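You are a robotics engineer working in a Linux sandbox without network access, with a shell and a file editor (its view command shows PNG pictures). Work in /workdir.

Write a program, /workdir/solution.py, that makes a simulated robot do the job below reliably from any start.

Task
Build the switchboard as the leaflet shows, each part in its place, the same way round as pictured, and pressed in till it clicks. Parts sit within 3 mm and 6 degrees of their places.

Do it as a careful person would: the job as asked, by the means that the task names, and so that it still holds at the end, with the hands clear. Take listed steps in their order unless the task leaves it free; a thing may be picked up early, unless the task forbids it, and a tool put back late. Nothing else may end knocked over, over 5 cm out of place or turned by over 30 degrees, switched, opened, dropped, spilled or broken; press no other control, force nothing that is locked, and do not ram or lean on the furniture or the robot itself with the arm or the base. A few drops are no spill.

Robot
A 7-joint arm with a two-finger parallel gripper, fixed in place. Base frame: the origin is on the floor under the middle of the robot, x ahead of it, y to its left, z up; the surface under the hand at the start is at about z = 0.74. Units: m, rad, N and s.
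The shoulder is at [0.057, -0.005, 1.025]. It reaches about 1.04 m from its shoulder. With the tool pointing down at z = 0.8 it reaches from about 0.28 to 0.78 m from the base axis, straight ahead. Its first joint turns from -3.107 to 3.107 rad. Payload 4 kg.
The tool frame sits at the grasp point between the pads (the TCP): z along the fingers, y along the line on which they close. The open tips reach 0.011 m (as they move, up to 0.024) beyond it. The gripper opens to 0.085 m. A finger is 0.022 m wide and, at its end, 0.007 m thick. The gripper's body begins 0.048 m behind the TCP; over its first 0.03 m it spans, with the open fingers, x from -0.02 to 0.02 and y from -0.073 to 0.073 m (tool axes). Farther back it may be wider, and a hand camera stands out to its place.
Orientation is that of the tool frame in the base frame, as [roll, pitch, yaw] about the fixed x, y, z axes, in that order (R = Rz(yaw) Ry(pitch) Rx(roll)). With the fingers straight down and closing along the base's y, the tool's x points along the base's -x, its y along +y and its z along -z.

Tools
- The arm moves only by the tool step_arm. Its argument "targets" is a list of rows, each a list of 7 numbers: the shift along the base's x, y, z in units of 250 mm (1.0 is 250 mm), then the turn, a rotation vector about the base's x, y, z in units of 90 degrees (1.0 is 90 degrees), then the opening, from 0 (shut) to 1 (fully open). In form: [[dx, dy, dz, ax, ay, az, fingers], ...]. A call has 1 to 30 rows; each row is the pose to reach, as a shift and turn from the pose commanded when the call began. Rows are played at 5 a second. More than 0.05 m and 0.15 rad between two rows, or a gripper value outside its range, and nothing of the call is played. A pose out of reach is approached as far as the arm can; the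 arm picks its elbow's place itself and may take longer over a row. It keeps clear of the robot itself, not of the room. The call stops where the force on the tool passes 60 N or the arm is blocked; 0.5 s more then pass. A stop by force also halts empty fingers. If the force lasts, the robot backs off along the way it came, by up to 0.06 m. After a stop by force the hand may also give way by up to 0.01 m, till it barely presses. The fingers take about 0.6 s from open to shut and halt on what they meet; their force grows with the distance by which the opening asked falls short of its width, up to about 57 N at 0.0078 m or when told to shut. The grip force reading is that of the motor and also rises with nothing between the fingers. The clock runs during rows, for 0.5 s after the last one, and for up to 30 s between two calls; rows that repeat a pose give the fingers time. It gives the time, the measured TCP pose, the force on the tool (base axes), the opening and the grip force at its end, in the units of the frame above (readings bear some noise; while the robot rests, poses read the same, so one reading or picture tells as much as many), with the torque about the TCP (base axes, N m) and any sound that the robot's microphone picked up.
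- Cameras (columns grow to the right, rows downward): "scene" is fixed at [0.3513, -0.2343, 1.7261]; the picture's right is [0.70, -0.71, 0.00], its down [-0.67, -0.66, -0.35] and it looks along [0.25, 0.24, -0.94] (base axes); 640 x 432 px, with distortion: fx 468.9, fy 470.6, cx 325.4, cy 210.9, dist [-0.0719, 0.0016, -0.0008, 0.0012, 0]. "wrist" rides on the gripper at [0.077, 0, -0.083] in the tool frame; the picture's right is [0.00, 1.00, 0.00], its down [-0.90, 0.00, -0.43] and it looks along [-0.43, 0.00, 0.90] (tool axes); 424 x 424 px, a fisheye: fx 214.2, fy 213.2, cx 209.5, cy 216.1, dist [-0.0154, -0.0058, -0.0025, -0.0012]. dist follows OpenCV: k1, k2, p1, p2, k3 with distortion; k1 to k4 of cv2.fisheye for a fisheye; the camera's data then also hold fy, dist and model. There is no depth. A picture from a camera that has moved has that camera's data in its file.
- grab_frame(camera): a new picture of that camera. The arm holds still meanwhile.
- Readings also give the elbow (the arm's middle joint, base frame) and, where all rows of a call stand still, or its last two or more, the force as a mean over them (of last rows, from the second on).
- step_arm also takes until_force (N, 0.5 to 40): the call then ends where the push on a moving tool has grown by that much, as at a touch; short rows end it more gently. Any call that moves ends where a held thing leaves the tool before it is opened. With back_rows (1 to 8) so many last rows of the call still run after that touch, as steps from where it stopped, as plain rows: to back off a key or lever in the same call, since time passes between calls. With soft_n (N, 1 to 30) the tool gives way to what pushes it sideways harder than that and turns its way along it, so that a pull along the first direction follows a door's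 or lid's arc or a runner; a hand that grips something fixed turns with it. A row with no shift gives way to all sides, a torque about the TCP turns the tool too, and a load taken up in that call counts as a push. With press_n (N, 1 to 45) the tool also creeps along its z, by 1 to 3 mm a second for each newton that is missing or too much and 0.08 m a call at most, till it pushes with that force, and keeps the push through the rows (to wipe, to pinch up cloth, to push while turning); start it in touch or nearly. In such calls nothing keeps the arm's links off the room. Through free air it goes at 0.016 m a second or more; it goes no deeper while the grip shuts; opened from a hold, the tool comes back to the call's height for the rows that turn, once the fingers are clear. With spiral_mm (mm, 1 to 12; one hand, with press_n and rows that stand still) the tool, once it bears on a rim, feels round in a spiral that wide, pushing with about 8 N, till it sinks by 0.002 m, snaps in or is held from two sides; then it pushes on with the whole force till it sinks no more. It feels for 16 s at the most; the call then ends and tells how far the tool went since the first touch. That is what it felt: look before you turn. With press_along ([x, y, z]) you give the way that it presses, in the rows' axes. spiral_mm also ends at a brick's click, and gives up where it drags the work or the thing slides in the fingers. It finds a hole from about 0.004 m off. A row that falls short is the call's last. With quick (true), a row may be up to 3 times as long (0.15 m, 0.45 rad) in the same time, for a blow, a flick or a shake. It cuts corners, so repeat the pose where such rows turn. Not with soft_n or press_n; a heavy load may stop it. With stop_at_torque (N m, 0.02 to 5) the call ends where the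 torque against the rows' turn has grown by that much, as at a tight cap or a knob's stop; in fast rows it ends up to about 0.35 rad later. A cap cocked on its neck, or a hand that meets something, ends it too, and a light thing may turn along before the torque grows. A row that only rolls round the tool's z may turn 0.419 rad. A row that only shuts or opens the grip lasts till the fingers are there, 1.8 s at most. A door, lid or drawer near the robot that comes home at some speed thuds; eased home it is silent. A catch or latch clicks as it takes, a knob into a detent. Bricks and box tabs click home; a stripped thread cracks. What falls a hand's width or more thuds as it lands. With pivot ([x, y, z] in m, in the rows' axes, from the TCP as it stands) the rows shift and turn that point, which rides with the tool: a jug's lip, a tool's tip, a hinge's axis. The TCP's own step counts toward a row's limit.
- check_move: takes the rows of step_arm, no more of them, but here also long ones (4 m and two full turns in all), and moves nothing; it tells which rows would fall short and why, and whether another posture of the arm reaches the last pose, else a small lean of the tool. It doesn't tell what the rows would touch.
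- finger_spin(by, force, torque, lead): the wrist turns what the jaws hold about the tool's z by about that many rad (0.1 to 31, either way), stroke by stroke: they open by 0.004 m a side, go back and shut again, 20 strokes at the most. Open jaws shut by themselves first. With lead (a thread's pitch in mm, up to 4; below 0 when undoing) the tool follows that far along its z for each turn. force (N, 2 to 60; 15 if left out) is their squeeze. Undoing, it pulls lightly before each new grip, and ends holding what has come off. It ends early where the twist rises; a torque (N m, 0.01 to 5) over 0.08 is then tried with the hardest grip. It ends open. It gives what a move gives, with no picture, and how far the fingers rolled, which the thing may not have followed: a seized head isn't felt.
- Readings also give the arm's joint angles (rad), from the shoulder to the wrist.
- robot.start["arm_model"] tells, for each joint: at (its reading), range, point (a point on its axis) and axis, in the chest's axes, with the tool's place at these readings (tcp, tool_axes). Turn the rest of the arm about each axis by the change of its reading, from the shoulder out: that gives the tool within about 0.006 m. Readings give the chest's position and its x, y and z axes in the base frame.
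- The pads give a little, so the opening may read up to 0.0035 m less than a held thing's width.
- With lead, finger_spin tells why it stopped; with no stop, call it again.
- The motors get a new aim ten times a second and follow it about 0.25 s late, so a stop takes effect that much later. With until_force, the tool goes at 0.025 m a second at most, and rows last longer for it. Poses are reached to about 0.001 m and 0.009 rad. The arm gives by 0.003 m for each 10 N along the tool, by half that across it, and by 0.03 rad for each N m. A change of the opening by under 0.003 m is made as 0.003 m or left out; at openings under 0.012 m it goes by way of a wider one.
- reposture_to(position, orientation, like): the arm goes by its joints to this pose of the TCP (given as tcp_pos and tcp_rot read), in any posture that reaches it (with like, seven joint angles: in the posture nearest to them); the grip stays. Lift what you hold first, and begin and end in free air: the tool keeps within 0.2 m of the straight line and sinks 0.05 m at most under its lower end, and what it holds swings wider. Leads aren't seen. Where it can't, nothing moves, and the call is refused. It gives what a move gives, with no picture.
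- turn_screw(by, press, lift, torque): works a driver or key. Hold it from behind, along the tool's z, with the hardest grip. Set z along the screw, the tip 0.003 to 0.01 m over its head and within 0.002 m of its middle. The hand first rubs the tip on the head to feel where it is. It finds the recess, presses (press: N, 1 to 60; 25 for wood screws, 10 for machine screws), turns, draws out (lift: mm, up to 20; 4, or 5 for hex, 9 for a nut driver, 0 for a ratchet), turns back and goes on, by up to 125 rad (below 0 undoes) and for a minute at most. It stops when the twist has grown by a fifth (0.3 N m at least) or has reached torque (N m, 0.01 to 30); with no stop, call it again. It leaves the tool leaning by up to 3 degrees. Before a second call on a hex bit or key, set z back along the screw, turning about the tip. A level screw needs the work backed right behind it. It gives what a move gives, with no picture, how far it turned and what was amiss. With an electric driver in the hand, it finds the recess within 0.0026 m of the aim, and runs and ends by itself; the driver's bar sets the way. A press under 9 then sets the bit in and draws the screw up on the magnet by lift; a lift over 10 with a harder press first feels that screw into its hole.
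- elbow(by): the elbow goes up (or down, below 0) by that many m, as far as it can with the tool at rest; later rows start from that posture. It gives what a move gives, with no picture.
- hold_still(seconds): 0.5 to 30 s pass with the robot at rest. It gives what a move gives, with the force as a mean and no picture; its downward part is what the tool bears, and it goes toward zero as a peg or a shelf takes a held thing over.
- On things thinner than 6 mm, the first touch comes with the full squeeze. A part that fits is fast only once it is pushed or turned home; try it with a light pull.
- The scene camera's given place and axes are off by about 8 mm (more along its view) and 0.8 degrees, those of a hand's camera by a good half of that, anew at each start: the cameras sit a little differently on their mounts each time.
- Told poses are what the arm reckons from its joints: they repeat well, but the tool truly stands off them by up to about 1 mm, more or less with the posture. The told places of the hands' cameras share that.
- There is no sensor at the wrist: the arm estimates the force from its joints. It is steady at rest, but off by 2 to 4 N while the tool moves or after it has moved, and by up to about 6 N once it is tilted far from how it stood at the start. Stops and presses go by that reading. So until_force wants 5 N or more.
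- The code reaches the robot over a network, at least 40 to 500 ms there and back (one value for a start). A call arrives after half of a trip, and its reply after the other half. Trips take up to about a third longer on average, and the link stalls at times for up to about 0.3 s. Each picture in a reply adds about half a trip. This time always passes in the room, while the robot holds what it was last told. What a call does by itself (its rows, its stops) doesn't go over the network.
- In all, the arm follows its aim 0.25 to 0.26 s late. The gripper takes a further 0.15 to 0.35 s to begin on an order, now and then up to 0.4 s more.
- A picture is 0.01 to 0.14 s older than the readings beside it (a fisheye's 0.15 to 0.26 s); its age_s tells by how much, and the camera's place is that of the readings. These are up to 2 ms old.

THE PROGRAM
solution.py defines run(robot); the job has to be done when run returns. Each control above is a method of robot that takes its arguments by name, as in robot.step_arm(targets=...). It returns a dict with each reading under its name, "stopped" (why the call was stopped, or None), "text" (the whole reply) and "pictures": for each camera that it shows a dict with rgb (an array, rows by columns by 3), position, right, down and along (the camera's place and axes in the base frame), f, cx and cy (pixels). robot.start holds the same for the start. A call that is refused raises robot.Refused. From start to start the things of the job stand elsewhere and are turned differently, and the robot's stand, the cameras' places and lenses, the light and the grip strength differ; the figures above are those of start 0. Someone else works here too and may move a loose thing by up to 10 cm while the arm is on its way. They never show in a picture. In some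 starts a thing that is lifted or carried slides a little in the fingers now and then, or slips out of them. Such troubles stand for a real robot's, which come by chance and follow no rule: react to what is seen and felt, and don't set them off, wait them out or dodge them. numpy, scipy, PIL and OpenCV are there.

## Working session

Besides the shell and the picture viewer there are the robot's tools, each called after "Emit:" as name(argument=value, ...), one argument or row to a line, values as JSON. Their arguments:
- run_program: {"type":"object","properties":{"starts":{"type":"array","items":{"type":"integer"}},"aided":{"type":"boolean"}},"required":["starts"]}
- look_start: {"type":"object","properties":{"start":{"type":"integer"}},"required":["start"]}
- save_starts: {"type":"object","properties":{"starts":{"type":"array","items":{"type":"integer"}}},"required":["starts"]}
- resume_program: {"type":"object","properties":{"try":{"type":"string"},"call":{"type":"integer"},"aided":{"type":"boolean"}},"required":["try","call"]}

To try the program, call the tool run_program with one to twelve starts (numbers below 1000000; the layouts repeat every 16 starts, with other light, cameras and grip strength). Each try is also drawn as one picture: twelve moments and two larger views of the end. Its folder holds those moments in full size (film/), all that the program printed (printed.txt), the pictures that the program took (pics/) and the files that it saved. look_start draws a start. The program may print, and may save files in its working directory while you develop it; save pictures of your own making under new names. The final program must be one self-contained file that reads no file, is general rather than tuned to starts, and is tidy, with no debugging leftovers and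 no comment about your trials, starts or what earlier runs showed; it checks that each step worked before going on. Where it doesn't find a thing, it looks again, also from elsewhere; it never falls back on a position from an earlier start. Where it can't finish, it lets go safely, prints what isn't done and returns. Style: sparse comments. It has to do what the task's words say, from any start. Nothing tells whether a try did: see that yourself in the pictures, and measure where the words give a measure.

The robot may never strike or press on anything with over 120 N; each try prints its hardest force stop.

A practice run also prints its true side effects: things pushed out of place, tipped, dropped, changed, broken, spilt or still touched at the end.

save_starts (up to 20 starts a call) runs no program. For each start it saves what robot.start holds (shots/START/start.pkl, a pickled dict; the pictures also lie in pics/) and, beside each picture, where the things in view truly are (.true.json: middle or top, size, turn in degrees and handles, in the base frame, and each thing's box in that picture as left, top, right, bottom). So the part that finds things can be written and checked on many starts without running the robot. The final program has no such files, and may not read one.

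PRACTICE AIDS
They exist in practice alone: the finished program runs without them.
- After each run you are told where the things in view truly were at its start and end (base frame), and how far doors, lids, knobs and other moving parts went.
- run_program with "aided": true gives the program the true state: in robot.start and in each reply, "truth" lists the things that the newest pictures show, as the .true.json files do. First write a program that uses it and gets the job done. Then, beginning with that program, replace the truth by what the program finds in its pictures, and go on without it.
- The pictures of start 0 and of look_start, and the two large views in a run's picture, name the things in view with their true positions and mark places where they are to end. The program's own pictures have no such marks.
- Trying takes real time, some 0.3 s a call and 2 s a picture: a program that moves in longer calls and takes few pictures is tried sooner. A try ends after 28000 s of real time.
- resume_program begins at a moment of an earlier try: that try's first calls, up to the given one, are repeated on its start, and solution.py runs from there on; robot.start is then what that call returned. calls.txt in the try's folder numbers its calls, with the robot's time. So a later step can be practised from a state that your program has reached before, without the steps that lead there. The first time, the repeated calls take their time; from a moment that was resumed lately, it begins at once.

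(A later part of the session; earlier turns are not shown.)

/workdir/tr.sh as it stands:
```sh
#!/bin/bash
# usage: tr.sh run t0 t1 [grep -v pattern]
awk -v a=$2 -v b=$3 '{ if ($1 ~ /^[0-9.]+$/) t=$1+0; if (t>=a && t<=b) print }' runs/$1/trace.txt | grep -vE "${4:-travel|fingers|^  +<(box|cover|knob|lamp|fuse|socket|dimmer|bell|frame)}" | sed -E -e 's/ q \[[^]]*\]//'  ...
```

Emit:
run_program(
  starts=[0,19,23,34],
  aided=true,
)

```text
start 0: the program ran to its end; ended at 513 s after 231 calls; force stops 0; side effects: none; picture: runs/017_start0/film.png
truly, at the start (base frame, m): module frame middle [0.534, -0.011, 0.754], turned -165.0 degrees; light switch module middle [0.723, 0.265, 0.751], turned 113.0 degrees; light switch module middle [0.799, 0.324, 0.751], turned -60.0 degrees; light switch module middle [0.748, -0.001, 0.751], turned 137.0 degrees; light switch module middle [0.683, -0.248, 0.751], turned -131.0 degrees; fan dimmer module middle [0.673, -0.157, 0.761], turned -93.0 degrees; pilot lamp module middle [0.736, 0.189, 0.751], turned 31.0 degrees; fuse module middle [0.693, 0.056, 0.757], turned -88.0 degrees; bell push module middle [0.736, -0.088, 0.757], turned -72.0 degrees; light switch module middle [0.867, -0.223, 0.751], turned -71.0 degrees; socket module middle [0.732, 0.111, 0.756], turned -71.0 degrees; dimmer knob middle [0.687, -0.307, 0.747], turned -91.0 degrees; cover plate middle [0.486, -0.24, 0.752], turned 12.0 degrees; plate rest middle [0.572, -0.01, 0.745], turned -90.0 degrees; inlet elbow middle [0.517, 0.382, 0.77], turned -90.0 degrees
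truly, at the end (base frame, m): module frame middle [0.575, 0.2, 0.781], turned -90.0 degrees; light switch module middle [0.611, 0.211, 0.783], turned -90.0 degrees; light switch module middle [0.423, 0.2, 0.751], turned -162.0 degrees; light switch module middle [0.611, 0.234, 0.783], turned -90.0 degrees; light switch module middle [0.611, 0.256, 0.783], turned -90.0 degrees; fan dimmer module middle [0.673, -0.157, 0.761], turned -93.0 degrees; pilot lamp module middle [0.736, 0.189, 0.751], turned 31.0 degrees; fuse module middle [0.693, 0.056, 0.757], turned -88.0 degrees; bell push module middle [0.736, -0.088, 0.757], turned -72.0 degrees; light switch module middle [0.867, -0.223, 0.751], turned -71.0 degrees; socket module middle [0.732, 0.111, 0.756], turned -71.0 degrees; dimmer knob middle [0.687, -0.307, 0.747], turned -91.0 degrees; cover plate middle [0.486, -0.24, 0.752], turned 12.0 degrees; inlet elbow middle [0.517, 0.382, 0.77], turned -90.0 degrees; fitting stand middle [0.585, 0.373, 0.752], turned -90.0 degrees; filter housing middle [0.51, 0.459, 0.79], turned 90.0 degrees
frame: clicked in
switch: clicked in
switch: clicked in
switch: clicked in
 pick
    if not self.reach(thing, grip):
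           ~~~~~~~~~~^^^^^^^^^^^^^
  File "solution.py", line 1512, in reach
    arm.play([backed_off(grasp, share) for share in (0.9, 0.6)])
    ~~~~~~~~^^^^^^^^^^^^^^^^^^^^^^^^^^^^^^^^^^^^^^^^^^^^^^^^^^^^
  File "solution.py", line 248, in play
    self.send(part)
    ~~~~~~~~~^^^^^^
  File "solution.py", line 240, in send
    reply = self.robot.step_arm(targets=np.round(rows, 6).tolist(), **options)
           ~~~~~~~~~~~~^^
Refused: row 1 steps farther than a row can; nothing moved

robot 512s real 461s cpu 58s pics 44

start 19: the program ran to its end; ended at 979 s after 484 calls; force stops 1, the hardest at 60 N; side effects: none; picture: runs/017_start19/film.png
truly, at the start (base frame, m): module frame middle [0.474, -0.089, 0.751], turned 170.0 degrees; light switch module middle [0.729, 0.135, 0.757], turned -86.0 degrees; light switch module middle [0.682, -0.029, 0.751], turned 70.0 degrees; light switch module middle [0.742, -0.148, 0.751], turned -39.0 degrees; light switch module middle [0.705, -0.421, 0.751], turned 72.0 degrees; fan dimmer module middle [0.738, 0.072, 0.761], turned -60.0 degrees; pilot lamp module middle [0.71, 0.222, 0.751], turned 95.0 degrees; fuse module middle [0.72, 0.277, 0.751], turned 66.0 degrees; bell push module middle [0.818, -0.292, 0.751], turned 123.0 degrees; light switch module middle [0.717, -0.295, 0.751], turned 66.0 degrees; socket module middle [0.791, 0.266, 0.756], turned 65.0 degrees; dimmer knob middle [0.888, -0.301, 0.747], turned -76.0 degrees; cover plate middle [0.541, -0.334, 0.754], turned 16.0 degrees; plate rest middle [0.572, -0.32, 0.745], turned -90.0 degrees; plate rest middle [0.553, -0.13, 0.745], turned -99.0 degrees
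truly, at the end (base frame, m): module frame middle [0.575, 0.1, 0.781], turned -90.0 degrees; light switch module middle [0.611, 0.157, 0.783], turned -90.0 degrees; light switch module middle [0.611, 0.112, 0.783], turned -90.0 degrees; light switch module middle [0.611, 0.134, 0.783], turned -90.0 degrees; light switch module middle [0.705, -0.421, 0.751], turned 72.0 degrees; fan dimmer module middle [0.611, 0.055, 0.786], turned 90.0 degrees; pilot lamp module middle [0.71, 0.222, 0.751], turned 95.0 degrees; fuse module middle [0.72, 0.277, 0.751], turned 66.0 degrees; bell push module middle [0.539, 0.111, 0.783], turned -90.0 degrees; light switch module middle [0.611, 0.089, 0.783], turned -90.0 degrees; socket module middle [0.791, 0.266, 0.756], turned 65.0 degrees; dimmer knob middle [0.888, -0.301, 0.747], turned -76.0 degrees; cover plate middle [0.541, -0.334, 0.754], turned 16.0 degrees; inlet elbow middle [0.517, 0.282, 0.77], turned -90.0 degrees; filter spout middle [0.623, 0.273, 0.828], turned -90.0 degrees; fitting stand middle [0.585, 0.273, 0.752], turned -90.0 degrees
frame: clicked in
trying again: the switch is no longer there
switch: clicked in
switch: clicked in
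switch: clicked in
switch: clicked in
trying again: the dimmer does not go in
dimmer: clicked in
bell push: clicked in
trying again: no way there
trying again: no way there
trying again: no way there
too many searches
robot 979s real 868s cpu 171s pics 132

start 23: the program ran to its end; ended at 1560 s after 719 calls; force stops 1, the hardest at 60 N; side effects: none; picture: runs/017_start23/film.png
truly, at the start (base frame, m): module frame middle [0.486, -0.074, 0.751], turned 159.0 degrees; light switch module middle [0.808, 0.249, 0.751], turned -114.0 degrees; light switch module middle [0.737, 0.144, 0.751], turned -51.0 degrees; light switch module middle [0.713, -0.212, 0.751], turned 116.0 degrees; light switch module middle [0.766, -0.322, 0.751], turned 42.0 degrees; fan dimmer module middle [0.867, -0.314, 0.761], turned -20.0 degrees; pilot lamp module middle [0.67, 0.117, 0.751], turned -172.0 degrees; fuse module middle [0.703, -0.098, 0.751], turned 146.0 degrees; bell push module middle [0.699, -0.156, 0.757], turned -94.0 degrees; light switch module middle [0.666, -0.332, 0.751], turned -122.0 degrees; socket module middle [0.728, -0.02, 0.756], turned -27.0 degrees; dimmer knob middle [0.742, -0.402, 0.747], turned -117.0 degrees; cover plate middle [0.463, -0.277, 0.754], turned -91.0 degrees; plate rest middle [0.561, -0.119, 0.745], turned -110.0 degrees; inlet elbow middle [0.517, 0.282, 0.77], turned -90.0 degrees; filter spout middle [0.623, 0.273, 0.828], turned -90.0 degrees
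truly, at the end (base frame, m): light switch module middle [0.539, 0.089, 0.783], turned -90.0 degrees; light switch module middle [0.611, 0.111, 0.783], turned -90.0 degrees; light switch module middle [0.611, 0.134, 0.783], turned -90.0 degrees; light switch module middle [0.611, 0.089, 0.783], turned -90.0 degrees; fan dimmer module middle [0.611, 0.055, 0.786], turned -90.0 degrees; pilot lamp module middle [0.539, 0.157, 0.782], turned -90.0 degrees; fuse module middle [0.539, 0.134, 0.782], turned -90.0 degrees; bell push module middle [0.539, 0.112, 0.783], turned -90.0 degrees; light switch module middle [0.611, 0.156, 0.783], turned -90.0 degrees; socket module middle [0.539, 0.055, 0.781], turned -90.0 degrees; dimmer knob middle [0.481, 0.207, 0.752], turned 81.0 degrees; cover plate middle [0.575, 0.1, 0.789], turned -90.0 degrees; inlet elbow middle [0.517, 0.282, 0.77], turned -90.0 degrees; filter spout middle [0.623, 0.273, 0.828], turned -90.0 degrees; fitting stand middle [0.585, 0.273, 0.752], turned -90.0 degrees; filter housing middle [0.51, 0.359, 0.79], turned 90.0 degrees
frame: clicked in
switch: clicked in
switch: clicked in
switch: clicked in
switch: clicked in
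trying again: the dimmer does not go in
dimmer: clicked in
bell push: clicked in
fuse: clicked in
lamp: clicked in
socket: clicked in
switch: clicked in
cover: clicked in
trying again: the part left the fingers
trying again: no knob was found
trying again: no knob was found
trying again: no knob was found
too many searches
robot 1559s real 1301s cpu 130s pics 161

start 34: the program ran to its end; ended at 1207 s after 584 calls; force stops 1, the hardest at 60 N; side effects: none; picture: runs/017_start34/film.png
truly, at the start (base frame, m): module frame middle [0.449, -0.018, 0.754], turned 169.0 degrees; light switch module middle [0.7, 0.237, 0.751], turned -103.0 degrees; light switch module middle [0.748, 0.175, 0.751], turned 0.0 degrees; light switch module middle [0.665, 0.127, 0.757], turned 10.0 degrees; light switch module middle [0.723, 0.04, 0.751], turned 102.0 degrees; fan dimmer module middle [0.856, -0.28, 0.761], turned -126.0 degrees; pilot lamp module middle [0.777, 0.34, 0.751], turned 176.0 degrees; fuse module middle [0.646, -0.056, 0.751], turned 128.0 degrees; bell push module middle [0.729, -0.068, 0.757], turned -78.0 degrees; light switch module middle [0.745, -0.169, 0.751], turned 85.0 degrees; socket module middle [0.727, 0.104, 0.756], turned -82.0 degrees; dimmer knob middle [0.709, -0.262, 0.747], turned 72.0 degrees; cover plate middle [0.591, -0.236, 0.754], turned -92.0 degrees; plate rest middle [0.514, -0.017, 0.745], turned -83.0 degrees; plate rest middle [0.591, -0.236, 0.745], turned -92.0 degrees
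truly, at the end (base frame, m): module frame middle [0.575, 0.2, 0.781], turned -90.0 degrees; light switch module middle [0.611, 0.212, 0.783], turned -90.0 degrees; light switch module middle [0.748, 0.175, 0.751], turned -1.0 degrees; light switch module middle [0.611, 0.257, 0.783], turned -90.0 degrees; light switch module middle [0.611, 0.234, 0.783], turned -90.0 degrees; fan dimmer module middle [0.611, 0.155, 0.786], turned 90.0 degrees; pilot lamp module middle [0.539, 0.256, 0.782], turned -90.0 degrees; fuse module middle [0.539, 0.234, 0.782], turned -90.0 degrees; bell push module middle [0.539, 0.211, 0.783], turned -90.0 degrees; light switch module middle [0.611, 0.189, 0.783], turned -90.0 degrees; socket module middle [0.422, 0.204, 0.762], turned -180.0 degrees; dimmer knob middle [0.709, -0.262, 0.747], turned 72.0 degrees; cover plate middle [0.591, -0.236, 0.754], turned -92.0 degrees; plate rest middle [0.514, -0.017, 0.745], turned -83.0 degrees; plate rest middle [0.591, -0.236, 0.745], turned -92.0 degrees; inlet elbow middle [0.517, 0.382, 0.77], turned -90.0 degrees
frame: clicked in
switch: clicked in
switch: clicked in
switch: clicked in
switch: clicked in
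trying again: the part left the fingers
dimmer: clicked in
bell push: clicked in
fuse: clicked in
lamp: clicked in
trying again: the part left the fingers
stopped: the socket could not be built in
not done: socket, switch, cover, knob
robot 1207s real 1068s cpu 174s pics 140
```

```bash
cd /workdir; grep -n "!!\|##" runs/017_start19/trace.txt | grep -v "heard: snap" | cut -c1-200 | head -40; echo; grep -n "!!\|##" runs/017_start23/trace.txt | grep -v "heard: snap"| cut -c1-200 | head -30; echo;  grep -n "!!\|##" runs/017_start34/trace.txt| grep -v "heard: snap" | cut -c1-200 | head -30
```

```text
60: 135.2 pick !! Lost the switch is no longer there
236: 537.1   ## stopped stopped in row 4: the force on the tool passed its limit at 60 N (the readings are from after the stop); the commanded pose is now the measured one
250: 553.0 insert !! Trouble the dimmer does not go in
417: 836.8  travel !! Trouble no way there
418: 836.8 pick !! Trouble no way there
455: 904.2  travel !! Trouble no way there
456: 904.2 pick !! Trouble no way there
493: 978.7  travel !! Trouble no way there
494: 978.7 pick !! Trouble no way there

295: 723.9 insert !! Trouble the dimmer does not go in
359: 860.1  ## stopped stopped in row 3: the held thing left the tool; the commanded pose is now the measured one
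467:1117.0   ## stopped stopped in row 3: the force on the tool passed its limit at 60 N (the readings are from after the stop); the commanded pose is now the measured one
580:1370.9   ## stopped stopped in row 1: the held thing left the tool; the commanded pose is now the measured one
581:1370.9  travel !! Dropped the part left the fingers
582:1370.9 insert !! Dropped the part left the fingers
617:1440.5 choose !! Lost no knob was found
650:1500.3 choose !! Lost no knob was found
683:1559.0 choose !! Lost no knob was found

217: 503.8   ## stopped stopped in row 6: the force on the tool passed its limit at 60 N (the readings are from after the stop); the commanded pose is now the measured one
288: 613.5  ## stopped stopped in row 4: the held thing left the tool; the commanded pose is now the measured one
289: 613.5 pick !! Dropped the part left the fingers
465: 992.9  ## stopped stopped in row 4: the held thing left the tool; the commanded pose is now the measured one
466: 992.9 pick !! Dropped the part left the fingers
```

```bash
cd /workdir; ./tr.sh 017_start19 200 330; echo ....; ./tr.sh 017_start19 500 640
```

```text
 221.1 refit -> True <switch [728.8, 136.3, 757.5] yaw -85 m 0.84> pic 36 TRUE d [0.2, -1.3, -0.5] yaw -86 tilt 0 {0: 1.69, 180: 1.23} 
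 225.1 feel [728.8,136.3,783 y95] -> False tcp [728.6,136.6,782.7 y95] F [-1, -1, 0] w 58.3 clicks 0 
 225.1 refit -> True <switch [728.9, 136.8, 757.5] yaw -86 m 0.78> pic 37 TRUE d [0.1, -1.8, -0.5] yaw -86 tilt 0 {0: 1.59, 180: 1.25} 
 229.1 insert [611.1,157,765.4 y-90] <grip y w44.3 o58.3 c0.0>
 231.2 refit_held [610.9,156.8,855.1 y91] -> True <switch [610.5, 155.6, 831.2] yaw -90 m 0.73> pic 38 TRUE d [0.5, -0.6, -1.2] yaw -89 tilt 0 {0: 1.05, 180: 0.74} 
 231.2 aim [611.1,157,765.4 y-90] -> [611,156.8,766.7 y-90] [611.4,158,808 y91] hand <switch [610.5, 155.6, 831.2] yaw -90 m 0.73> tcp [610.9,156.8,855.1 y91] 
 235 feel [611.4,158,808 y91] -> True tcp [611.5,158.4,821.9 y91] F [0, -1, 2] w 44.5 clicks 0 TOUCH 
 237.1 push 10 tcp [611.4,158.5,819.6 y91] F [0, 0, 8] w 44.5 clicks 0 
 240.7 press <switch [611, 156.9, 784.2] yaw -90 m 0.73>
 246.3 feel [611.1,156.9,823.6 y90] -> True tcp [612.1,156.4,837.1 y90] F [0, 0, 3] w 0 clicks 0 TOUCH 
 248.8 push 20 tcp [611.1,156.8,827.8 y90] F [-2, -1, 20] w 0 clicks 0 
 251.2 ## heard: snap
 251.2 push 32 tcp [610.2,156.4,822.4 y90] F [-2, 0, 32] w 0 clicks 1 
 252.4 choose switch [611.2,134.5,765.4 y-90] -> <switch [742.6, -147.7, 750.6] up[1, 0, 0.07] yaw -38 m 0.84> <grip y w44.3 o58.3 c0.6> [422,104,740 y135] False 
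 252.4 pick <switch [742.6, -147.7, 750.6] up[1, 0, 0.07] yaw -38 m 0.84> <grip y w44.3 o58.3 c0.6>
 263.9 reposture [470,-63.2,1010 y144] tcp [470,-62.9,1009.9 y144] F [0, 0, 0] w 58.3 clicks 0 
 267.3 refit -> True <switch [742.1, -147.8, 750.6] up[1, 0, 0.07] yaw -38 m 0.88> pic 39 TRUE d [-0.1, -0.2, 0.4] yaw -39 tilt 85 {0: 1.79, 180: 1.66} 
 271.3 feel [726.5,-135.6,767.1 y142 l-0,36] -> False tcp [726.9,-135.9,767.1 y142 l-0,36] F [0, 1, 0] w 58.3 clicks 0 
 271.3 refit -> True <switch [742, -147.8, 750.6] up[1, 0, 0.07] yaw -38 m 0.91> pic 40 TRUE d [0, -0.2, 0.4] yaw -39 tilt 85 {0: 1.87, 180: 1.59} 
 275.3 lay [422,104,740 y135] 58.3
 286.5 feel [411.6,115,777.4 y-45 l-1,-50] -> True tcp [410.8,115.9,779.8 y-45 l-1,-50] F [0, 1, 1] w 44.5 clicks 0 TOUCH 
 289.4 choose switch [611.2,134.5,765.4 y-90] -> <switch [422, 104, 757.5] yaw 135 m 0.91> <grip y w44.3 o58.3 c0.0> [611.2,134.5,765.4 y-90] True 
 289.4 pick <switch [422, 104, 757.5] yaw 135 m 0.91> <grip y w44.3 o58.3 c0.0>
 292.8 refit -> True <switch [421.8, 105.6, 757.5] yaw 134 m 0.82> pic 41 TRUE d [-0.8, -0.6, 0.5] yaw 135 tilt 0 {0: 1.69, 180: 1.2} 
 296.8 feel [421.8,105.6,783 y-46] -> False tcp [422,105,783.4 y-46] F [0, 0, 1] w 58 clicks 0 
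 296.8 refit -> True <switch [422.7, 105.2, 757.5] yaw 135 m 0.75> pic 42 TRUE d [-1.7, -0.2, 0.5] yaw 135 tilt 0 {0: 1.65, 180: 1.3} 
 300.7 insert [611.2,134.5,765.4 y-90] <grip y w44.3 o58.3 c0.0>
 309.7 refit_held [611.5,134,855.7 y90] -> True <switch [611.3, 134.3, 830.4] yaw -90 m 0.76> pic 43 TRUE d [-0.3, -1.3, -1.4] yaw -90 tilt 0 {0: 1.02, 180: 0.76} 
 309.7 aim [611.2,134.5,765.4 y-90] -> [611,134.6,766.5 y-90] [611.3,134.4,809.3 y90] hand <switch [611.3, 134.3, 830.4] yaw -90 m 0.76> tcp [611.5,134,855.7 y90] 
 313.6 feel [611.3,134.4,809.3 y90] -> True tcp [611.1,134.9,819.9 y90] F [0, 1, -2] w 44.5 clicks 0 TOUCH 
 316.3 press <switch [611, 134.7, 784] yaw -90 m 0.76>
 322.2 feel [611,134.7,823.4 y90] -> True tcp [611.1,135.2,829.1 y90] F [1, 0, 1] w 0 clicks 0 TOUCH 
 324.7 ## heard: snap
 324.7 push 20 tcp [609.9,134.7,822.7 y90 l-1,0] F [-2, -1, 19] w 0 clicks 1 
 325.9 choose switch [611.2,112,765.4 y-90] -> <switch [756.2, -74.9, 750.6] up[1, 0, 0.07] yaw 70 m 0.88> <grip z w34 o48 c2.0> [434.3,91.7,749.3 y-45 l10,0] False 
 325.9 pick <switch [756.2, -74.9, 750.6] up[1, 0, 0.07] yaw 70 m 0.88> <grip z w34 o48 c2.0>
....
 503 refit -> True <switch [422.2, 103.8, 757.5] yaw 90 m 0.84> pic 55 TRUE d [-0.2, 0.2, 0.5] yaw 89 tilt 0 {0: 1.71, 180: 1.23} 
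 506.9 feel [422.2,103.8,783 y-90] -> False tcp [422.4,104.2,782.4 y-90] F [0, 0, 1] w 58 clicks 0 
 506.9 refit -> True <switch [422.4, 102.8, 757.5] yaw 89 m 0.66> pic 56 TRUE d [-0.4, 1.2, 0.5] yaw 89 tilt 0 {0: 1.37, 180: 1.09} 
 510.7 insert [611.2,89.5,765.4 y-90] <grip y w44.3 o58.3 c0.0>
 518.4 refit_held [611.2,88.1,855.5 y91] -> True <switch [611, 87.9, 830.7] yaw -90 m 0.72> pic 57 TRUE d [0, -0.9, -0.7] yaw -89 tilt 0 {0: 0.92, 180: 0.69} 
 518.4 aim [611.2,89.5,765.4 y-90] -> [611.2,89,767.1 y-90] [611.4,89.2,809.4 y91] hand <switch [611, 87.9, 830.7] yaw -90 m 0.72> tcp [611.2,88.1,855.5 y91] 
 522.1 feel [611.4,89.2,809.4 y91] -> True tcp [611.3,89.9,819.4 y91] F [1, 1, -3] w 44.5 clicks 0 TOUCH 
 524.8 press <switch [611.2, 89, 784.6] yaw -90 m 0.72>
 530.8 feel [611.2,89,824 y90] -> True tcp [612.2,88.8,829.8 y90] F [0, 0, 0] w 0 clicks 0 TOUCH 
 533.2 push 20 tcp [612.4,89,828.4 y90 l-1,0] F [-2, 0, 20] w 0 clicks 0 
 535.7 push 32 tcp [612.3,88.6,827 y90 l-1,0] F [-1, 0, 31] w 0 clicks 0 
 537.1 ## heard: snap
 537.1 ## stopped stopped in row 4: the force on the tool passed its limit at 60 N (the readings are from after the stop); the commanded pose is now the measured one
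 537.1 push 45 tcp [611.3,88.9,823.2 y90 l-1,0] F [-2, 0, 1] w 0 clicks 1 stopped in row 4: the force on the tool passed its limit at 
 538.3 choose dimmer [611.3,55.7,765.4 y-90] -> <dimmer [738.8, 72.5, 761] yaw -60 m 0.89> <grip y w44.3 o58.3 c0.0> [611.3,55.7,765.4 y-90] True 
 538.3 pick <dimmer [738.8, 72.5, 761] yaw -60 m 0.89> <grip y w44.3 o58.3 c0.0>
 542.8 refit -> True <dimmer [738.2, 72.9, 761] yaw -60 m 0.91> pic 58 TRUE d [-0.2, -0.9, 0] yaw -60 tilt 0 {0: 1.18, 90: 1.12} 
 546.7 feel [738.2,72.9,783 y120] -> False tcp [737.6,73.2,782.2 y120] F [0, -1, 0] w 57.6 clicks 0 
 546.7 refit -> True <dimmer [736.8, 73.3, 761] yaw -59 m 0.84> pic 59 TRUE d [1.2, -1.3, 0] yaw -60 tilt 0 {0: 1.03, 90: 0.95} 
 550.6 insert [611.3,55.7,765.4 y-90] <grip y w44.3 o58.3 c0.0>
 553 refit_held [611.1,54.9,855.1 y90] -> True <dimmer [610.7, 53.7, 834.6] yaw 0 m 0.63> pic 60 TRUE d [0.3, -0.7, -1.6] yaw -90 tilt 0 {0: 0.71, 90: 0.73} 
 553 aim [611.3,55.7,765.4 y-90] -> [610.9,55.6,765.9 y90] [609.7,55.9,807.4 y180] hand <dimmer [610.7, 53.7, 834.6] yaw 0 m 0.63> tcp [611.1,54.9,855.1 y90] 
 553 insert !! Trouble the dimmer does not go in
 553 put_down 
 553 lay [422,104,740 y0] 56.5
 559.6 feel [422.4,105.2,780.5 y90] -> True tcp [422,105.7,782.4 y90] F [0, 0, 0] w 44.5 clicks 0 TOUCH 
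 562.5 search 
 612.5 take_stock 
 <frame [575.2, 100.7, 781.4] yaw -90 m 0.86> TRUE d [-0.2, -0.7, -0.4] yaw -90 tilt 0
 <switch [611.1, 157, 782.8] yaw -90 m 0.73> TRUE d [-0.1, 0, 0.2] yaw -90 tilt 0
 <switch [611.2, 134.5, 782.9] yaw -90 m 0.76> TRUE d [-0.2, -0.5, 0.1] yaw -90 tilt 0
 <switch [611.2, 112, 782.9] yaw -90 m 0.70> TRUE d [-0.2, 0, 0.1] yaw -90 tilt 0
 <switch [611.2, 89.5, 782.9] yaw -90 m 0.72> TRUE d [-0.2, -0.5, 0.1] yaw -90 tilt 0
 <cover [541.7, -333.5, 754.5] yaw 16 m 0.86> TRUE d [-0.7, -0.5, -0.5] yaw 16 tilt 0
 <dimmer [422.3, 103.9, 761] yaw 0 m 0.91> TRUE d [-0.3, -0.9, 0] yaw -90 tilt 0
 <socket [791.6, 267.2, 756.1] yaw 65 m 0.90> TRUE d [-0.6, -1.2, -0.1] yaw 65 tilt 0
 <knob [889.4, -299.6, 747.5] yaw 139 m 0.88> TRUE d [-1.4, -1.4, -0.5] yaw -76 tilt 0
 <fuse [720.2, 278.3, 750.6] up[-1, 0, 0.07] yaw -114 m 0.87> TRUE d [-0.2, -1.3, 0.4] yaw 66 tilt 85
 <switch [705.2, -420.3, 750.6] up[1, 0, 0.07] yaw 72 m 0.87> TRUE d [-0.2, -0.7, 0.4] yaw 72 tilt 85
 <lamp [710.6, 222.6, 750.6] up[1, 0, 0.07] yaw 95 m 0.81> TRUE d [-0.6, -0.6, 0.4] yaw 95 tilt 85
 <bell push [818.8, -291.8, 750.6] up[-1, 0, 0.07] yaw -58 m 0.76> TRUE d [-0.8, -0.2, 0.4] yaw 123 tilt 85 
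 612.5 choose dimmer [611.3,55.7,765.4 y-90] -> <dimmer [422.3, 103.9, 761] yaw 0 m 0.91> <grip y w44.3 o58.3 c0.0> [611.3,55.7,765.4 y-90] True 
 612.5 pick <dimmer [422.3, 103.9, 761] yaw 0 m 0.91> <grip y w44.3 o58.3 c0.0>
 632.9 refit -> True <dimmer [421.6, 103.6, 761] yaw 90 m 0.86> pic 76 TRUE d [0.4, -0.6, 0] yaw -90 tilt 0 {0: 1.08, 90: 1.18} 
 632.9 choose dimmer [611.3,55.7,765.4 y-90] -> <dimmer [421.6, 103.6, 761] yaw 90 m 0.86> <grip y w44.3 o58.3 c0.0> [611.3,55.7,765.4 y-90] True 
 632.9 pick <dimmer [421.6, 103.6, 761] yaw 90 m 0.86> <grip y w44.3 o58.3 c0.0>
 637.5 refit -> True <dimmer [422, 103.3, 761] yaw 90 m 0.96> pic 77 TRUE d [0, -0.3, 0] yaw -90 tilt 0 {0: 1.23, 90: 1.11} 
```

```bash
cd /workdir; ./tr.sh 017_start19 655 700 | head -30; echo ...; ./tr.sh 017_start19 800 840 ; grep -h "refit.*dimmer" runs/017_*/trace.txt | sed -E 's/refit(_held)? <[^>]*>/R\1/' | cut -c1-200
```

```text
 657.1 feel [611.1,55,808.5 y90] -> True tcp [611.2,55.4,810.2 y90] F [0, 0, 0] w 44.5 clicks 0 TOUCH 
 659.8 press <dimmer [610.6, 55.4, 787.1] yaw -90 m 0.59>
 665.2 feel [610.6,55.4,821.5 y90] -> False tcp [611,55.2,823 y90] F [0, -1, 4] w 19.9 clicks 0 
 667.6 push 20 tcp [611,55.3,822.8 y90] F [0, -1, 20] w 19.9 clicks 0 
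 670.1 ## heard: snap
 670.1 push 32 tcp [610.7,55.4,821.6 y90] F [0, -2, 32] w 20.3 clicks 1 
 671.3 choose bell push [539.2,111.9,765.4 y-90] -> <bell push [818.8, -291.8, 750.6] up[-1, 0, 0.07] yaw -58 m 0.76> <grip z w34 o48 c3.2> [404.6,104,749.3 y0 l-10,0] False 
 671.3 pick <bell push [818.8, -291.8, 750.6] up[-1, 0, 0.07] yaw -58 m 0.76> <grip z w34 o48 c3.2>
 677.4 refit -> True <bell push [820, -291.5, 750.6] up[1, 0, 0.07] yaw 123 m 0.89> pic 80 TRUE d [-2, -0.5, 0.4] yaw 123 tilt 85 {0: 1.77, 180: 1.83} 
 677.4 choose bell push [539.2,111.9,765.4 y-90] -> <bell push [820, -291.5, 750.6] up[1, 0, 0.07] yaw 123 m 0.89> <grip z w34 o48 c3.2> [404.6,104,749.3 y180 l10,0] False 
 677.4 pick <bell push [820, -291.5, 750.6] up[1, 0, 0.07] yaw 123 m 0.89> <grip z w34 o48 c3.2>
 681.6 refit -> True <bell push [820, -291.4, 750.6] up[1, 0, 0.07] yaw 123 m 0.93> pic 81 TRUE d [-2, -0.6, 0.4] yaw 123 tilt 85 {0: 1.87, 180: 1.78} 
 685.4 feel [806.4,-297.9,768.4 y34 l-5,-40] -> False tcp [806.4,-297.2,767.9 y34 l-5,-40] F [0, 1, -1] w 48.1 clicks 0 
 685.4 refit -> True <bell push [820.4, -291.5, 750.6] up[-1, 0, 0.07] yaw -57 m 0.83> pic 82 TRUE d [-2.4, -0.5, 0.4] yaw 123 tilt 85 {0: 1.73, 180: 1.75} 
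 687.2 choose bell push [539.2,111.9,765.4 y-90] -> <bell push [820.4, -291.5, 750.6] up[-1, 0, 0.07] yaw -57 m 0.83> <grip z w34 o48 c3.2> [404.6,104,749.3 y0 l-10,0] False 
 687.2 pick <bell push [820.4, -291.5, 750.6] up[-1, 0, 0.07] yaw -57 m 0.83> <grip z w34 o48 c3.2>
 690.9 refit -> True <bell push [820.3, -291.4, 750.6] up[1, 0, 0.07] yaw 123 m 0.84> pic 83 TRUE d [-2.3, -0.6, 0.4] yaw 123 tilt 85 {0: 1.72, 180: 1.78} 
 690.9 choose bell push [539.2,111.9,765.4 y-90] -> <bell push [820.3, -291.4, 750.6] up[1, 0, 0.07] yaw 123 m 0.84> <grip z w34 o48 c3.2> [404.6,104,749.3 y180 l10,0] False 
 690.9 pick <bell push [820.3, -291.4, 750.6] up[1, 0, 0.07] yaw 123 m 0.84> <grip z w34 o48 c3.2>
 693.8 refit -> True <bell push [820.3, -291.3, 750.6] up[1, 0, 0.07] yaw 123 m 0.91> pic 84 TRUE d [-2.3, -0.7, 0.4] yaw 123 tilt 85 {0: 1.82, 180: 1.76} 
 697.6 feel [806.8,-298,768.4 y35 l-5,-40] -> False tcp [806.6,-298.5,768 y35 l-5,-40] F [0, 0, -2] w 48.1 clicks 0 
 697.6 refit -> True <bell push [819, -291.2, 750.6] up[-1, 0, 0.07] yaw -57 m 0.86> pic 85 TRUE d [-1, -0.8, 0.4] yaw 123 tilt 85 {0: 1.72, 180: 1.79} 
 699.3 choose bell push [539.2,111.9,765.4 y-90] -> <bell push [819, -291.2, 750.6] up[-1, 0, 0.07] yaw -57 m 0.86> <grip z w34 o48 c3.2> [404.6,104,749.3 y0 l-10,0] False 
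 699.3 pick <bell push [819, -291.2, 750.6] up[-1, 0, 0.07] yaw -57 m 0.86> <grip z w34 o48 c3.2>
...
 803.6 feel [423,104.4,783 y-45] -> False tcp [422.3,103.9,783 y-45] F [0, 0, 1] w 58 clicks 0 
 803.6 refit -> True <bell push [423.4, 104.3, 757.5] yaw 135 m 0.73> pic 101 TRUE d [-1.4, -0.3, 0.5] yaw 135 tilt 0 {0: 1.57, 180: 1.23} 
 807 insert [539.2,111.9,765.4 y-90] <grip y w44.3 o58.3 c0.0>
 815.8 refit_held [539.3,111.1,855.5 y90] -> True <bell push [538.9, 111.5, 830.1] yaw -90 m 0.73> pic 102 TRUE d [0.1, -1.5, -1.1] yaw -90 tilt 0 {0: 1.2, 180: 1.01} 
 815.8 aim [539.2,111.9,765.4 y-90] -> [539.1,111.9,766.2 y-90] [539.5,111.5,809 y90] hand <bell push [538.9, 111.5, 830.1] yaw -90 m 0.73> tcp [539.3,111.1,855.5 y90] 
 820 feel [539.5,111.5,809 y90] -> True tcp [539.7,112,814.1 y90] F [0, 0, 0] w 44.5 clicks 0 TOUCH 
 822.7 press <bell push [539.1, 111.9, 783.7] yaw -90 m 0.73>
 828.8 feel [539,111.9,823.1 y90] -> True tcp [539.1,111.4,828.7 y90] F [0, 0, 2] w 0 clicks 0 TOUCH 
 831.2 ## heard: snap
 831.2 push 20 tcp [538.7,111.6,822.5 y90] F [-2, -1, 19] w 0 clicks 1 
 832.4 choose fuse [539.2,134.4,765.4 y-90] -> <fuse [720.2, 278.3, 750.6] up[-1, 0, 0.07] yaw -114 m 0.87> <grip y w44.3 o58.3 c0.0> [434,92,749.3 y135 l-10,0] False 
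 832.4 pick <fuse [720.2, 278.3, 750.6] up[-1, 0, 0.07] yaw -114 m 0.87> <grip y w44.3 o58.3 c0.0>
 836.8 pick !! Trouble no way there
 836.8 put_down 
 836.8 search 
 542.8  R   -> True <dimmer [738.2, 72.9, 761.0] up[0.0, 0.0, 1.0] yaw -60 m 0.91> pic 58 TRUE d [-0.2, -0.9, 0.0] yaw -60.0 tilt 0 {0: 1.18, 90: 1.12} (0.1s)
 546.7  R   -> True <dimmer [736.8, 73.3, 761.0] up[0.0, 0.0, 1.0] yaw -59 m 0.84> pic 59 TRUE d [1.2, -1.3, 0.0] yaw -60.0 tilt 0 {0: 1.03, 90: 0.95} (0.1s)
 553.0   R_held  [611.1,54.9,855.1 y90 l0,0] -> True <dimmer [610.7, 53.7, 834.6] up[-0.0, -0.0, 1.0] yaw 0 m 0.63> pic 60 TRUE d [0.3, -0.7, -1.6] yaw -90.0 tilt 0 {0: 0.71, 90: 0.73} (0.1s)
 632.9  R   -> True <dimmer [421.6, 103.6, 761.0] up[0.0, 0.0, 1.0] yaw 90 m 0.86> pic 76 TRUE d [0.4, -0.6, 0.0] yaw -90.0 tilt 0 {0: 1.08, 90: 1.18} (0.1s)
 637.5  R   -> True <dimmer [422.0, 103.3, 761.0] up[0.0, 0.0, 1.0] yaw 90 m 0.96> pic 77 TRUE d [-0.0, -0.3, 0.0] yaw -90.0 tilt 0 {0: 1.23, 90: 1.11} (0.1s)
 641.5  R   -> True <dimmer [422.2, 103.0, 761.0] up[0.0, 0.0, 1.0] yaw 90 m 0.79> pic 78 TRUE d [-0.2, 0.0, 0.0] yaw -90.0 tilt 0 {0: 1.1, 90: 0.94} (0.1s)
 653.0   R_held  [611.4,55.4,855.8 y90 l-0,-0] -> True <dimmer [610.9, 55.8, 834.4] up[0.0, 0.0, 1.0] yaw -90 m 0.59> pic 79 TRUE d [0.1, -0.8, -1.4] yaw 90.0 tilt 0 {0: 0.75, 90: 0.72} (0.1s)
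 613.4  R   -> True <dimmer [866.9, -314.0, 761.0] up[0.0, 0.0, 1.0] yaw 70 m 0.91> pic 48 TRUE d [0.1, -0.0, 0.0] yaw -20.0 tilt 0 {0: 1.14, 90: 1.14} (0.1s)
 618.0  R   -> True <dimmer [866.8, -314.1, 761.0] up[0.0, 0.0, 1.0] yaw 160 m 0.85> pic 49 TRUE d [0.2, 0.1, 0.0] yaw -20.0 tilt 0 {0: 1.15, 90: 1.15} (0.1s)
 623.9  R   -> True <dimmer [867.1, -314.0, 761.0] up[0.0, 0.0, 1.0] yaw 161 m 0.94> pic 50 TRUE d [-0.1, -0.0, 0.0] yaw -20.0 tilt 0 {0: 1.19, 90: 1.19} (0.1s)
 628.4  R   -> True <dimmer [867.0, -314.5, 761.0] up[0.0, 0.0, 1.0] yaw -110 m 0.83> pic 51 TRUE d [0.0, 0.5, 0.0] yaw -20.0 tilt 0 {0: 1.12, 90: 1.12} (0.1s)
 644.3  R   -> True <dimmer [866.8, -314.0, 761.0] up[0.0, 0.0, 1.0] yaw -20 m 0.92> pic 52 TRUE d [0.2, -0.0, 0.0] yaw -20.0 tilt 0 {0: 1.22, 90: 1.23} (0.1s)
 647.9  R   -> True <dimmer [866.8, -313.9, 761.0] up[0.0, 0.0, 1.0] yaw -110 m 0.92> pic 53 TRUE d [0.2, -0.1, 0.0] yaw -20.0 tilt 0 {0: 1.21, 90: 1.21} (0.1s)
 651.9  R   -> True <dimmer [866.8, -313.9, 761.0] up[0.0, 0.0, 1.0] yaw 160 m 0.92> pic 54 TRUE d [0.2, -0.1, 0.0] yaw -20.0 tilt 0 {0: 1.21, 90: 1.21} (0.0s)
 655.0  R   -> True <dimmer [866.8, -313.9, 761.0] up[0.0, 0.0, 1.0] yaw 160 m 0.94> pic 55 TRUE d [0.2, -0.1, 0.0] yaw -20.0 tilt 0 {0: 1.21, 90: 1.21} (0.1s)
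 659.5  R   -> True <dimmer [866.8, -314.4, 761.0] up[0.0, 0.0, 1.0] yaw 70 m 0.86> pic 56 TRUE d [0.2, 0.4, 0.0] yaw -20.0 tilt 0 {0: 1.15, 90: 1.15} (0.1s)
 666.2  R   -> True <dimmer [867.0, -313.9, 761.0] up[0.0, 0.0, 1.0] yaw 70 m 0.85> pic 57 TRUE d [0.0, -0.1, 0.0] yaw -20.0 tilt 0 {0: 1.17, 90: 1.17} (0.1s)
 670.9  R   -> True <dimmer [866.9, -314.6, 761.0] up[0.0, 0.0, 1.0] yaw 70 m 0.83> pic 58 TRUE d [0.1, 0.6, 0.0] yaw -20.0 tilt 0 {0: 1.14, 90: 1.14} (0.1s)
 702.8  R   -> True <dimmer [428.4, 97.5, 761.0] up[0.0, 0.0, 1.0] yaw 53 m 0.85> pic 59 TRUE d [0.6, 0.5, 0.0] yaw -127.0 tilt 0 {0: 1.06, 90: 1.15} (0.1s)
 707.7  R   -> True <dimmer [428.4, 97.3, 761.0] up[0.0, 0.0, 1.0] yaw 53 m 0.90> pic 60 TRUE d [0.6, 0.7, 0.0] yaw -127.0 tilt 0 {0: 1.17, 90: 1.1} (0.1s)
 712.4  R   -> True <dimmer [428.9, 97.0, 761.0] up[0.0, 0.0, 1.0] yaw 52 m 0.55> pic 61 TRUE d [0.1, 1.0, 0.0] yaw -127.0 tilt 0 {0: 0.89, 90: 0.86} (0.1s)
 723.9   R_held  [609.9,55.7,855.5 y90 l-0,-0] -> True <dimmer [609.4, 54.9, 834.5] up[0.01, 0.0, 1.0] yaw -0 m 0.57> pic 62 TRUE d [0.6, -0.9, -0.5] yaw 90.0 tilt 0 {0: 0.72, 90: 0.73} (0.1s)
 814.2  R   -> True <dimmer [420.9, 103.5, 761.0] up[0.0, 0.0, 1.0] yaw -90 m 0.84> pic 78 TRUE d [1.1, -0.5, 0.0] yaw 90.0 tilt 0 {0: 1.06, 90: 1.14} (0.1s)
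 819.5  R   -> True <dimmer [421.3, 103.6, 761.0] up[0.0, 0.0, 1.0] yaw -90 m 0.94> pic 79 TRUE d [0.7, -0.6, 0.0] yaw 90.0 tilt 0 {0: 1.2, 90: 1.11} (0.1s)
 824.1  R   -> True <dimmer [421.7, 103.5, 761.0] up[0.0, 0.0, 1.0] yaw -90 m 0.68> pic 80 TRUE d [0.3, -0.5, 0.0] yaw 90.0 tilt 0 {0: 1.01, 90: 0.96} (0.1s)
 836.3   R_held  [609.9,55.7,855.8 y90 l0,0] -> True <dimmer [609.4, 54.8, 834.5] up[0.0, -0.0, 1.0] yaw 90 m 0.52> pic 81 TRUE d [0.6, -0.8, -1.5] yaw -90.0 tilt 0 {0: 0.76, 90: 0.67} (0.2s)
 512.7  R   -> True <dimmer [856.0, -279.7, 761.0] up[0.0, 0.0, 1.0] yaw -36 m 0.95> pic 45 TRUE d [-0.0, -0.3, 0.0] yaw -126.0 tilt 0 {0: 1.26, 90: 1.26} (0.1s)
 516.0  R   -> True <dimmer [856.0, -279.9, 761.0] up[0.0, 0.0, 1.0] yaw -36 m 0.96> pic 46 TRUE d [-0.0, -0.1, 0.0] yaw -126.0 tilt 0 {0: 1.24, 90: 1.24} (0.1s)
 520.2  R   -> True <dimmer [856.3, -280.2, 761.0] up[0.0, 0.0, 1.0] yaw 54 m 0.77> pic 47 TRUE d [-0.3, 0.2, 0.0] yaw -126.0 tilt 0 {0: 1.09, 90: 1.09} (0.1s)
 525.7  R   -> True <dimmer [856.0, -279.7, 761.0] up[0.0, 0.0, 1.0] yaw -36 m 0.93> pic 48 TRUE d [-0.0, -0.3, 0.0] yaw -126.0 tilt 0 {0: 1.19, 90: 1.19} (0.0s)
 528.9  R   -> True <dimmer [856.1, -279.6, 761.0] up[0.0, 0.0, 1.0] yaw -36 m 0.93> pic 49 TRUE d [-0.1, -0.4, 0.0] yaw -126.0 tilt 0 {0: 1.21, 90: 1.21} (0.1s)
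 533.2  R   -> True <dimmer [856.2, -280.2, 761.0] up[0.0, 0.0, 1.0] yaw 54 m 0.80> pic 50 TRUE d [-0.2, 0.2, 0.0] yaw -126.0 tilt 0 {0: 1.15, 90: 1.15} (0.1s)
 539.6  R   -> True <dimmer [856.1, -279.7, 761.0] up[0.0, 0.0, 1.0] yaw 54 m 0.93> pic 51 TRUE d [-0.1, -0.3, 0.0] yaw -126.0 tilt 0 {0: 1.2, 90: 1.2} (0.1s)
 543.9  R   -> True <dimmer [856.0, -279.8, 761.0] up[0.0, 0.0, 1.0] yaw -36 m 0.79> pic 52 TRUE d [0.0, -0.2, 0.0] yaw -126.0 tilt 0 {0: 1.15, 90: 1.15} (0.1s)
 549.2  R   -> True <dimmer [856.0, -279.9, 761.0] up[0.0, 0.0, 1.0] yaw -36 m 0.94> pic 53 TRUE d [-0.0, -0.1, 0.0] yaw -126.0 tilt 0 {0: 1.23, 90: 1.23} (0.1s)
 553.3  R   -> True <dimmer [856.2, -279.9, 761.0] up[0.0, 0.0, 1.0] yaw 54 m 0.77> pic 54 TRUE d [-0.2, -0.1, 0.0] yaw -126.0 tilt 0 {0: 1.12, 90: 1.12} (0.1s)
 558.1  R   -> True <dimmer [856.2, -279.9, 761.0] up[0.0, 0.0, 1.0] yaw 54 m 0.97> pic 55 TRUE d [-0.2, -0.1, 0.0] yaw -126.0 tilt 0 {0: 1.28, 90: 1.27} (0.1s)
 562.3  R   -> True <dimmer [855.6, -280.0, 761.0] up[0.0, 0.0, 1.0] yaw -35 m 0.81> pic 56 TRUE d [0.4, -0.0, 0.0] yaw -126.0 tilt 0 {0: 1.13, 90: 1.13} (0.1s)
 568.0  R   -> True <dimmer [856.2, -279.8, 761.0] up[0.0, 0.0, 1.0] yaw 54 m 0.97> pic 57 TRUE d [-0.2, -0.2, 0.0] yaw -126.0 tilt 0 {0: 1.26, 90: 1.26} (0.1s)
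 572.5  R   -> True <dimmer [856.0, -279.8, 761.0] up[0.0, 0.0, 1.0] yaw 144 m 0.92> pic 58 TRUE d [-0.0, -0.2, 0.0] yaw -126.0 tilt 0 {0: 1.26, 90: 1.26} (0.1s)
 576.6  R   -> True <dimmer [855.9, -279.9, 761.0] up[0.0, 0.0, 1.0] yaw -126 m 0.93> pic 59 TRUE d [0.1, -0.1, 0.0] yaw -126.0 tilt 0 {0: 1.24, 90: 1.24} (0.1s)
 580.5  R   -> True <dimmer [855.8, -280.0, 761.0] up[0.0, 0.0, 1.0] yaw -126 m 0.91> pic 60 TRUE d [0.2, 0.0, 0.0] yaw -126.0 tilt 0 {0: 1.24, 90: 1.24} (0.1s)
 584.9  R   -> True <dimmer [856.0, -280.0, 761.0] up[0.0, 0.0, 1.0] yaw -126 m 0.85> pic 61 TRUE d [-0.0, -0.0, 0.0] yaw -126.0 tilt 0 {0: 1.18, 90: 1.18} (0.1s)
 605.0  R   -> True <dimmer [421.9, 202.1, 761.0] up[0.0, 0.0, 1.0] yaw -135 m 0.91> pic 62 TRUE d [0.1, 0.9, 0.0] yaw -135.0 tilt 0 {0: 1.17, 90: 1.09} (0.1s)
 609.4  R   -> True <dimmer [421.6, 201.9, 761.0] up[0.0, 0.0, 1.0] yaw -136 m 0.62> pic 63 TRUE d [0.4, 1.1, 0.0] yaw -135.0 tilt 0 {0: 0.92, 90: 0.82} (0.1s)
 692.3  R   -> True <dimmer [427.1, 188.6, 761.0] up[0.0, 0.0, 1.0] yaw 87 m 0.86> pic 79 TRUE d [-0.1, 0.4, 0.0] yaw -93.0 tilt 0 {0: 1.08, 90: 1.12} (0.1s)
 697.2  R   -> True <dimmer [427.4, 188.4, 761.0] up[0.0, 0.0, 1.0] yaw 87 m 0.90> pic 80 TRUE d [-0.4, 0.6, 0.0] yaw -93.0 tilt 0 {0: 1.15, 90: 1.13} (0.1s)
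 701.4  R   -> True <dimmer [427.3, 188.0, 761.0] up[0.0, 0.0, 1.0] yaw 87 m 0.73> pic 81 TRUE d [-0.3, 1.0, 0.0] yaw -93.0 tilt 0 {0: 1.01, 90: 0.93} (0.0s)
 712.7   R_held  [610.6,154.7,854.9 y90 l-0,-0] -> True <dimmer [610.8, 154.5, 834.6] up[-0.0, 0.0, 1.0] yaw -90 m 0.59> pic 82 TRUE d [0.2, 0.5, -1.6] yaw 90.0 tilt 0 {0: 0.74, 90: 0.7} (0.1s)
```

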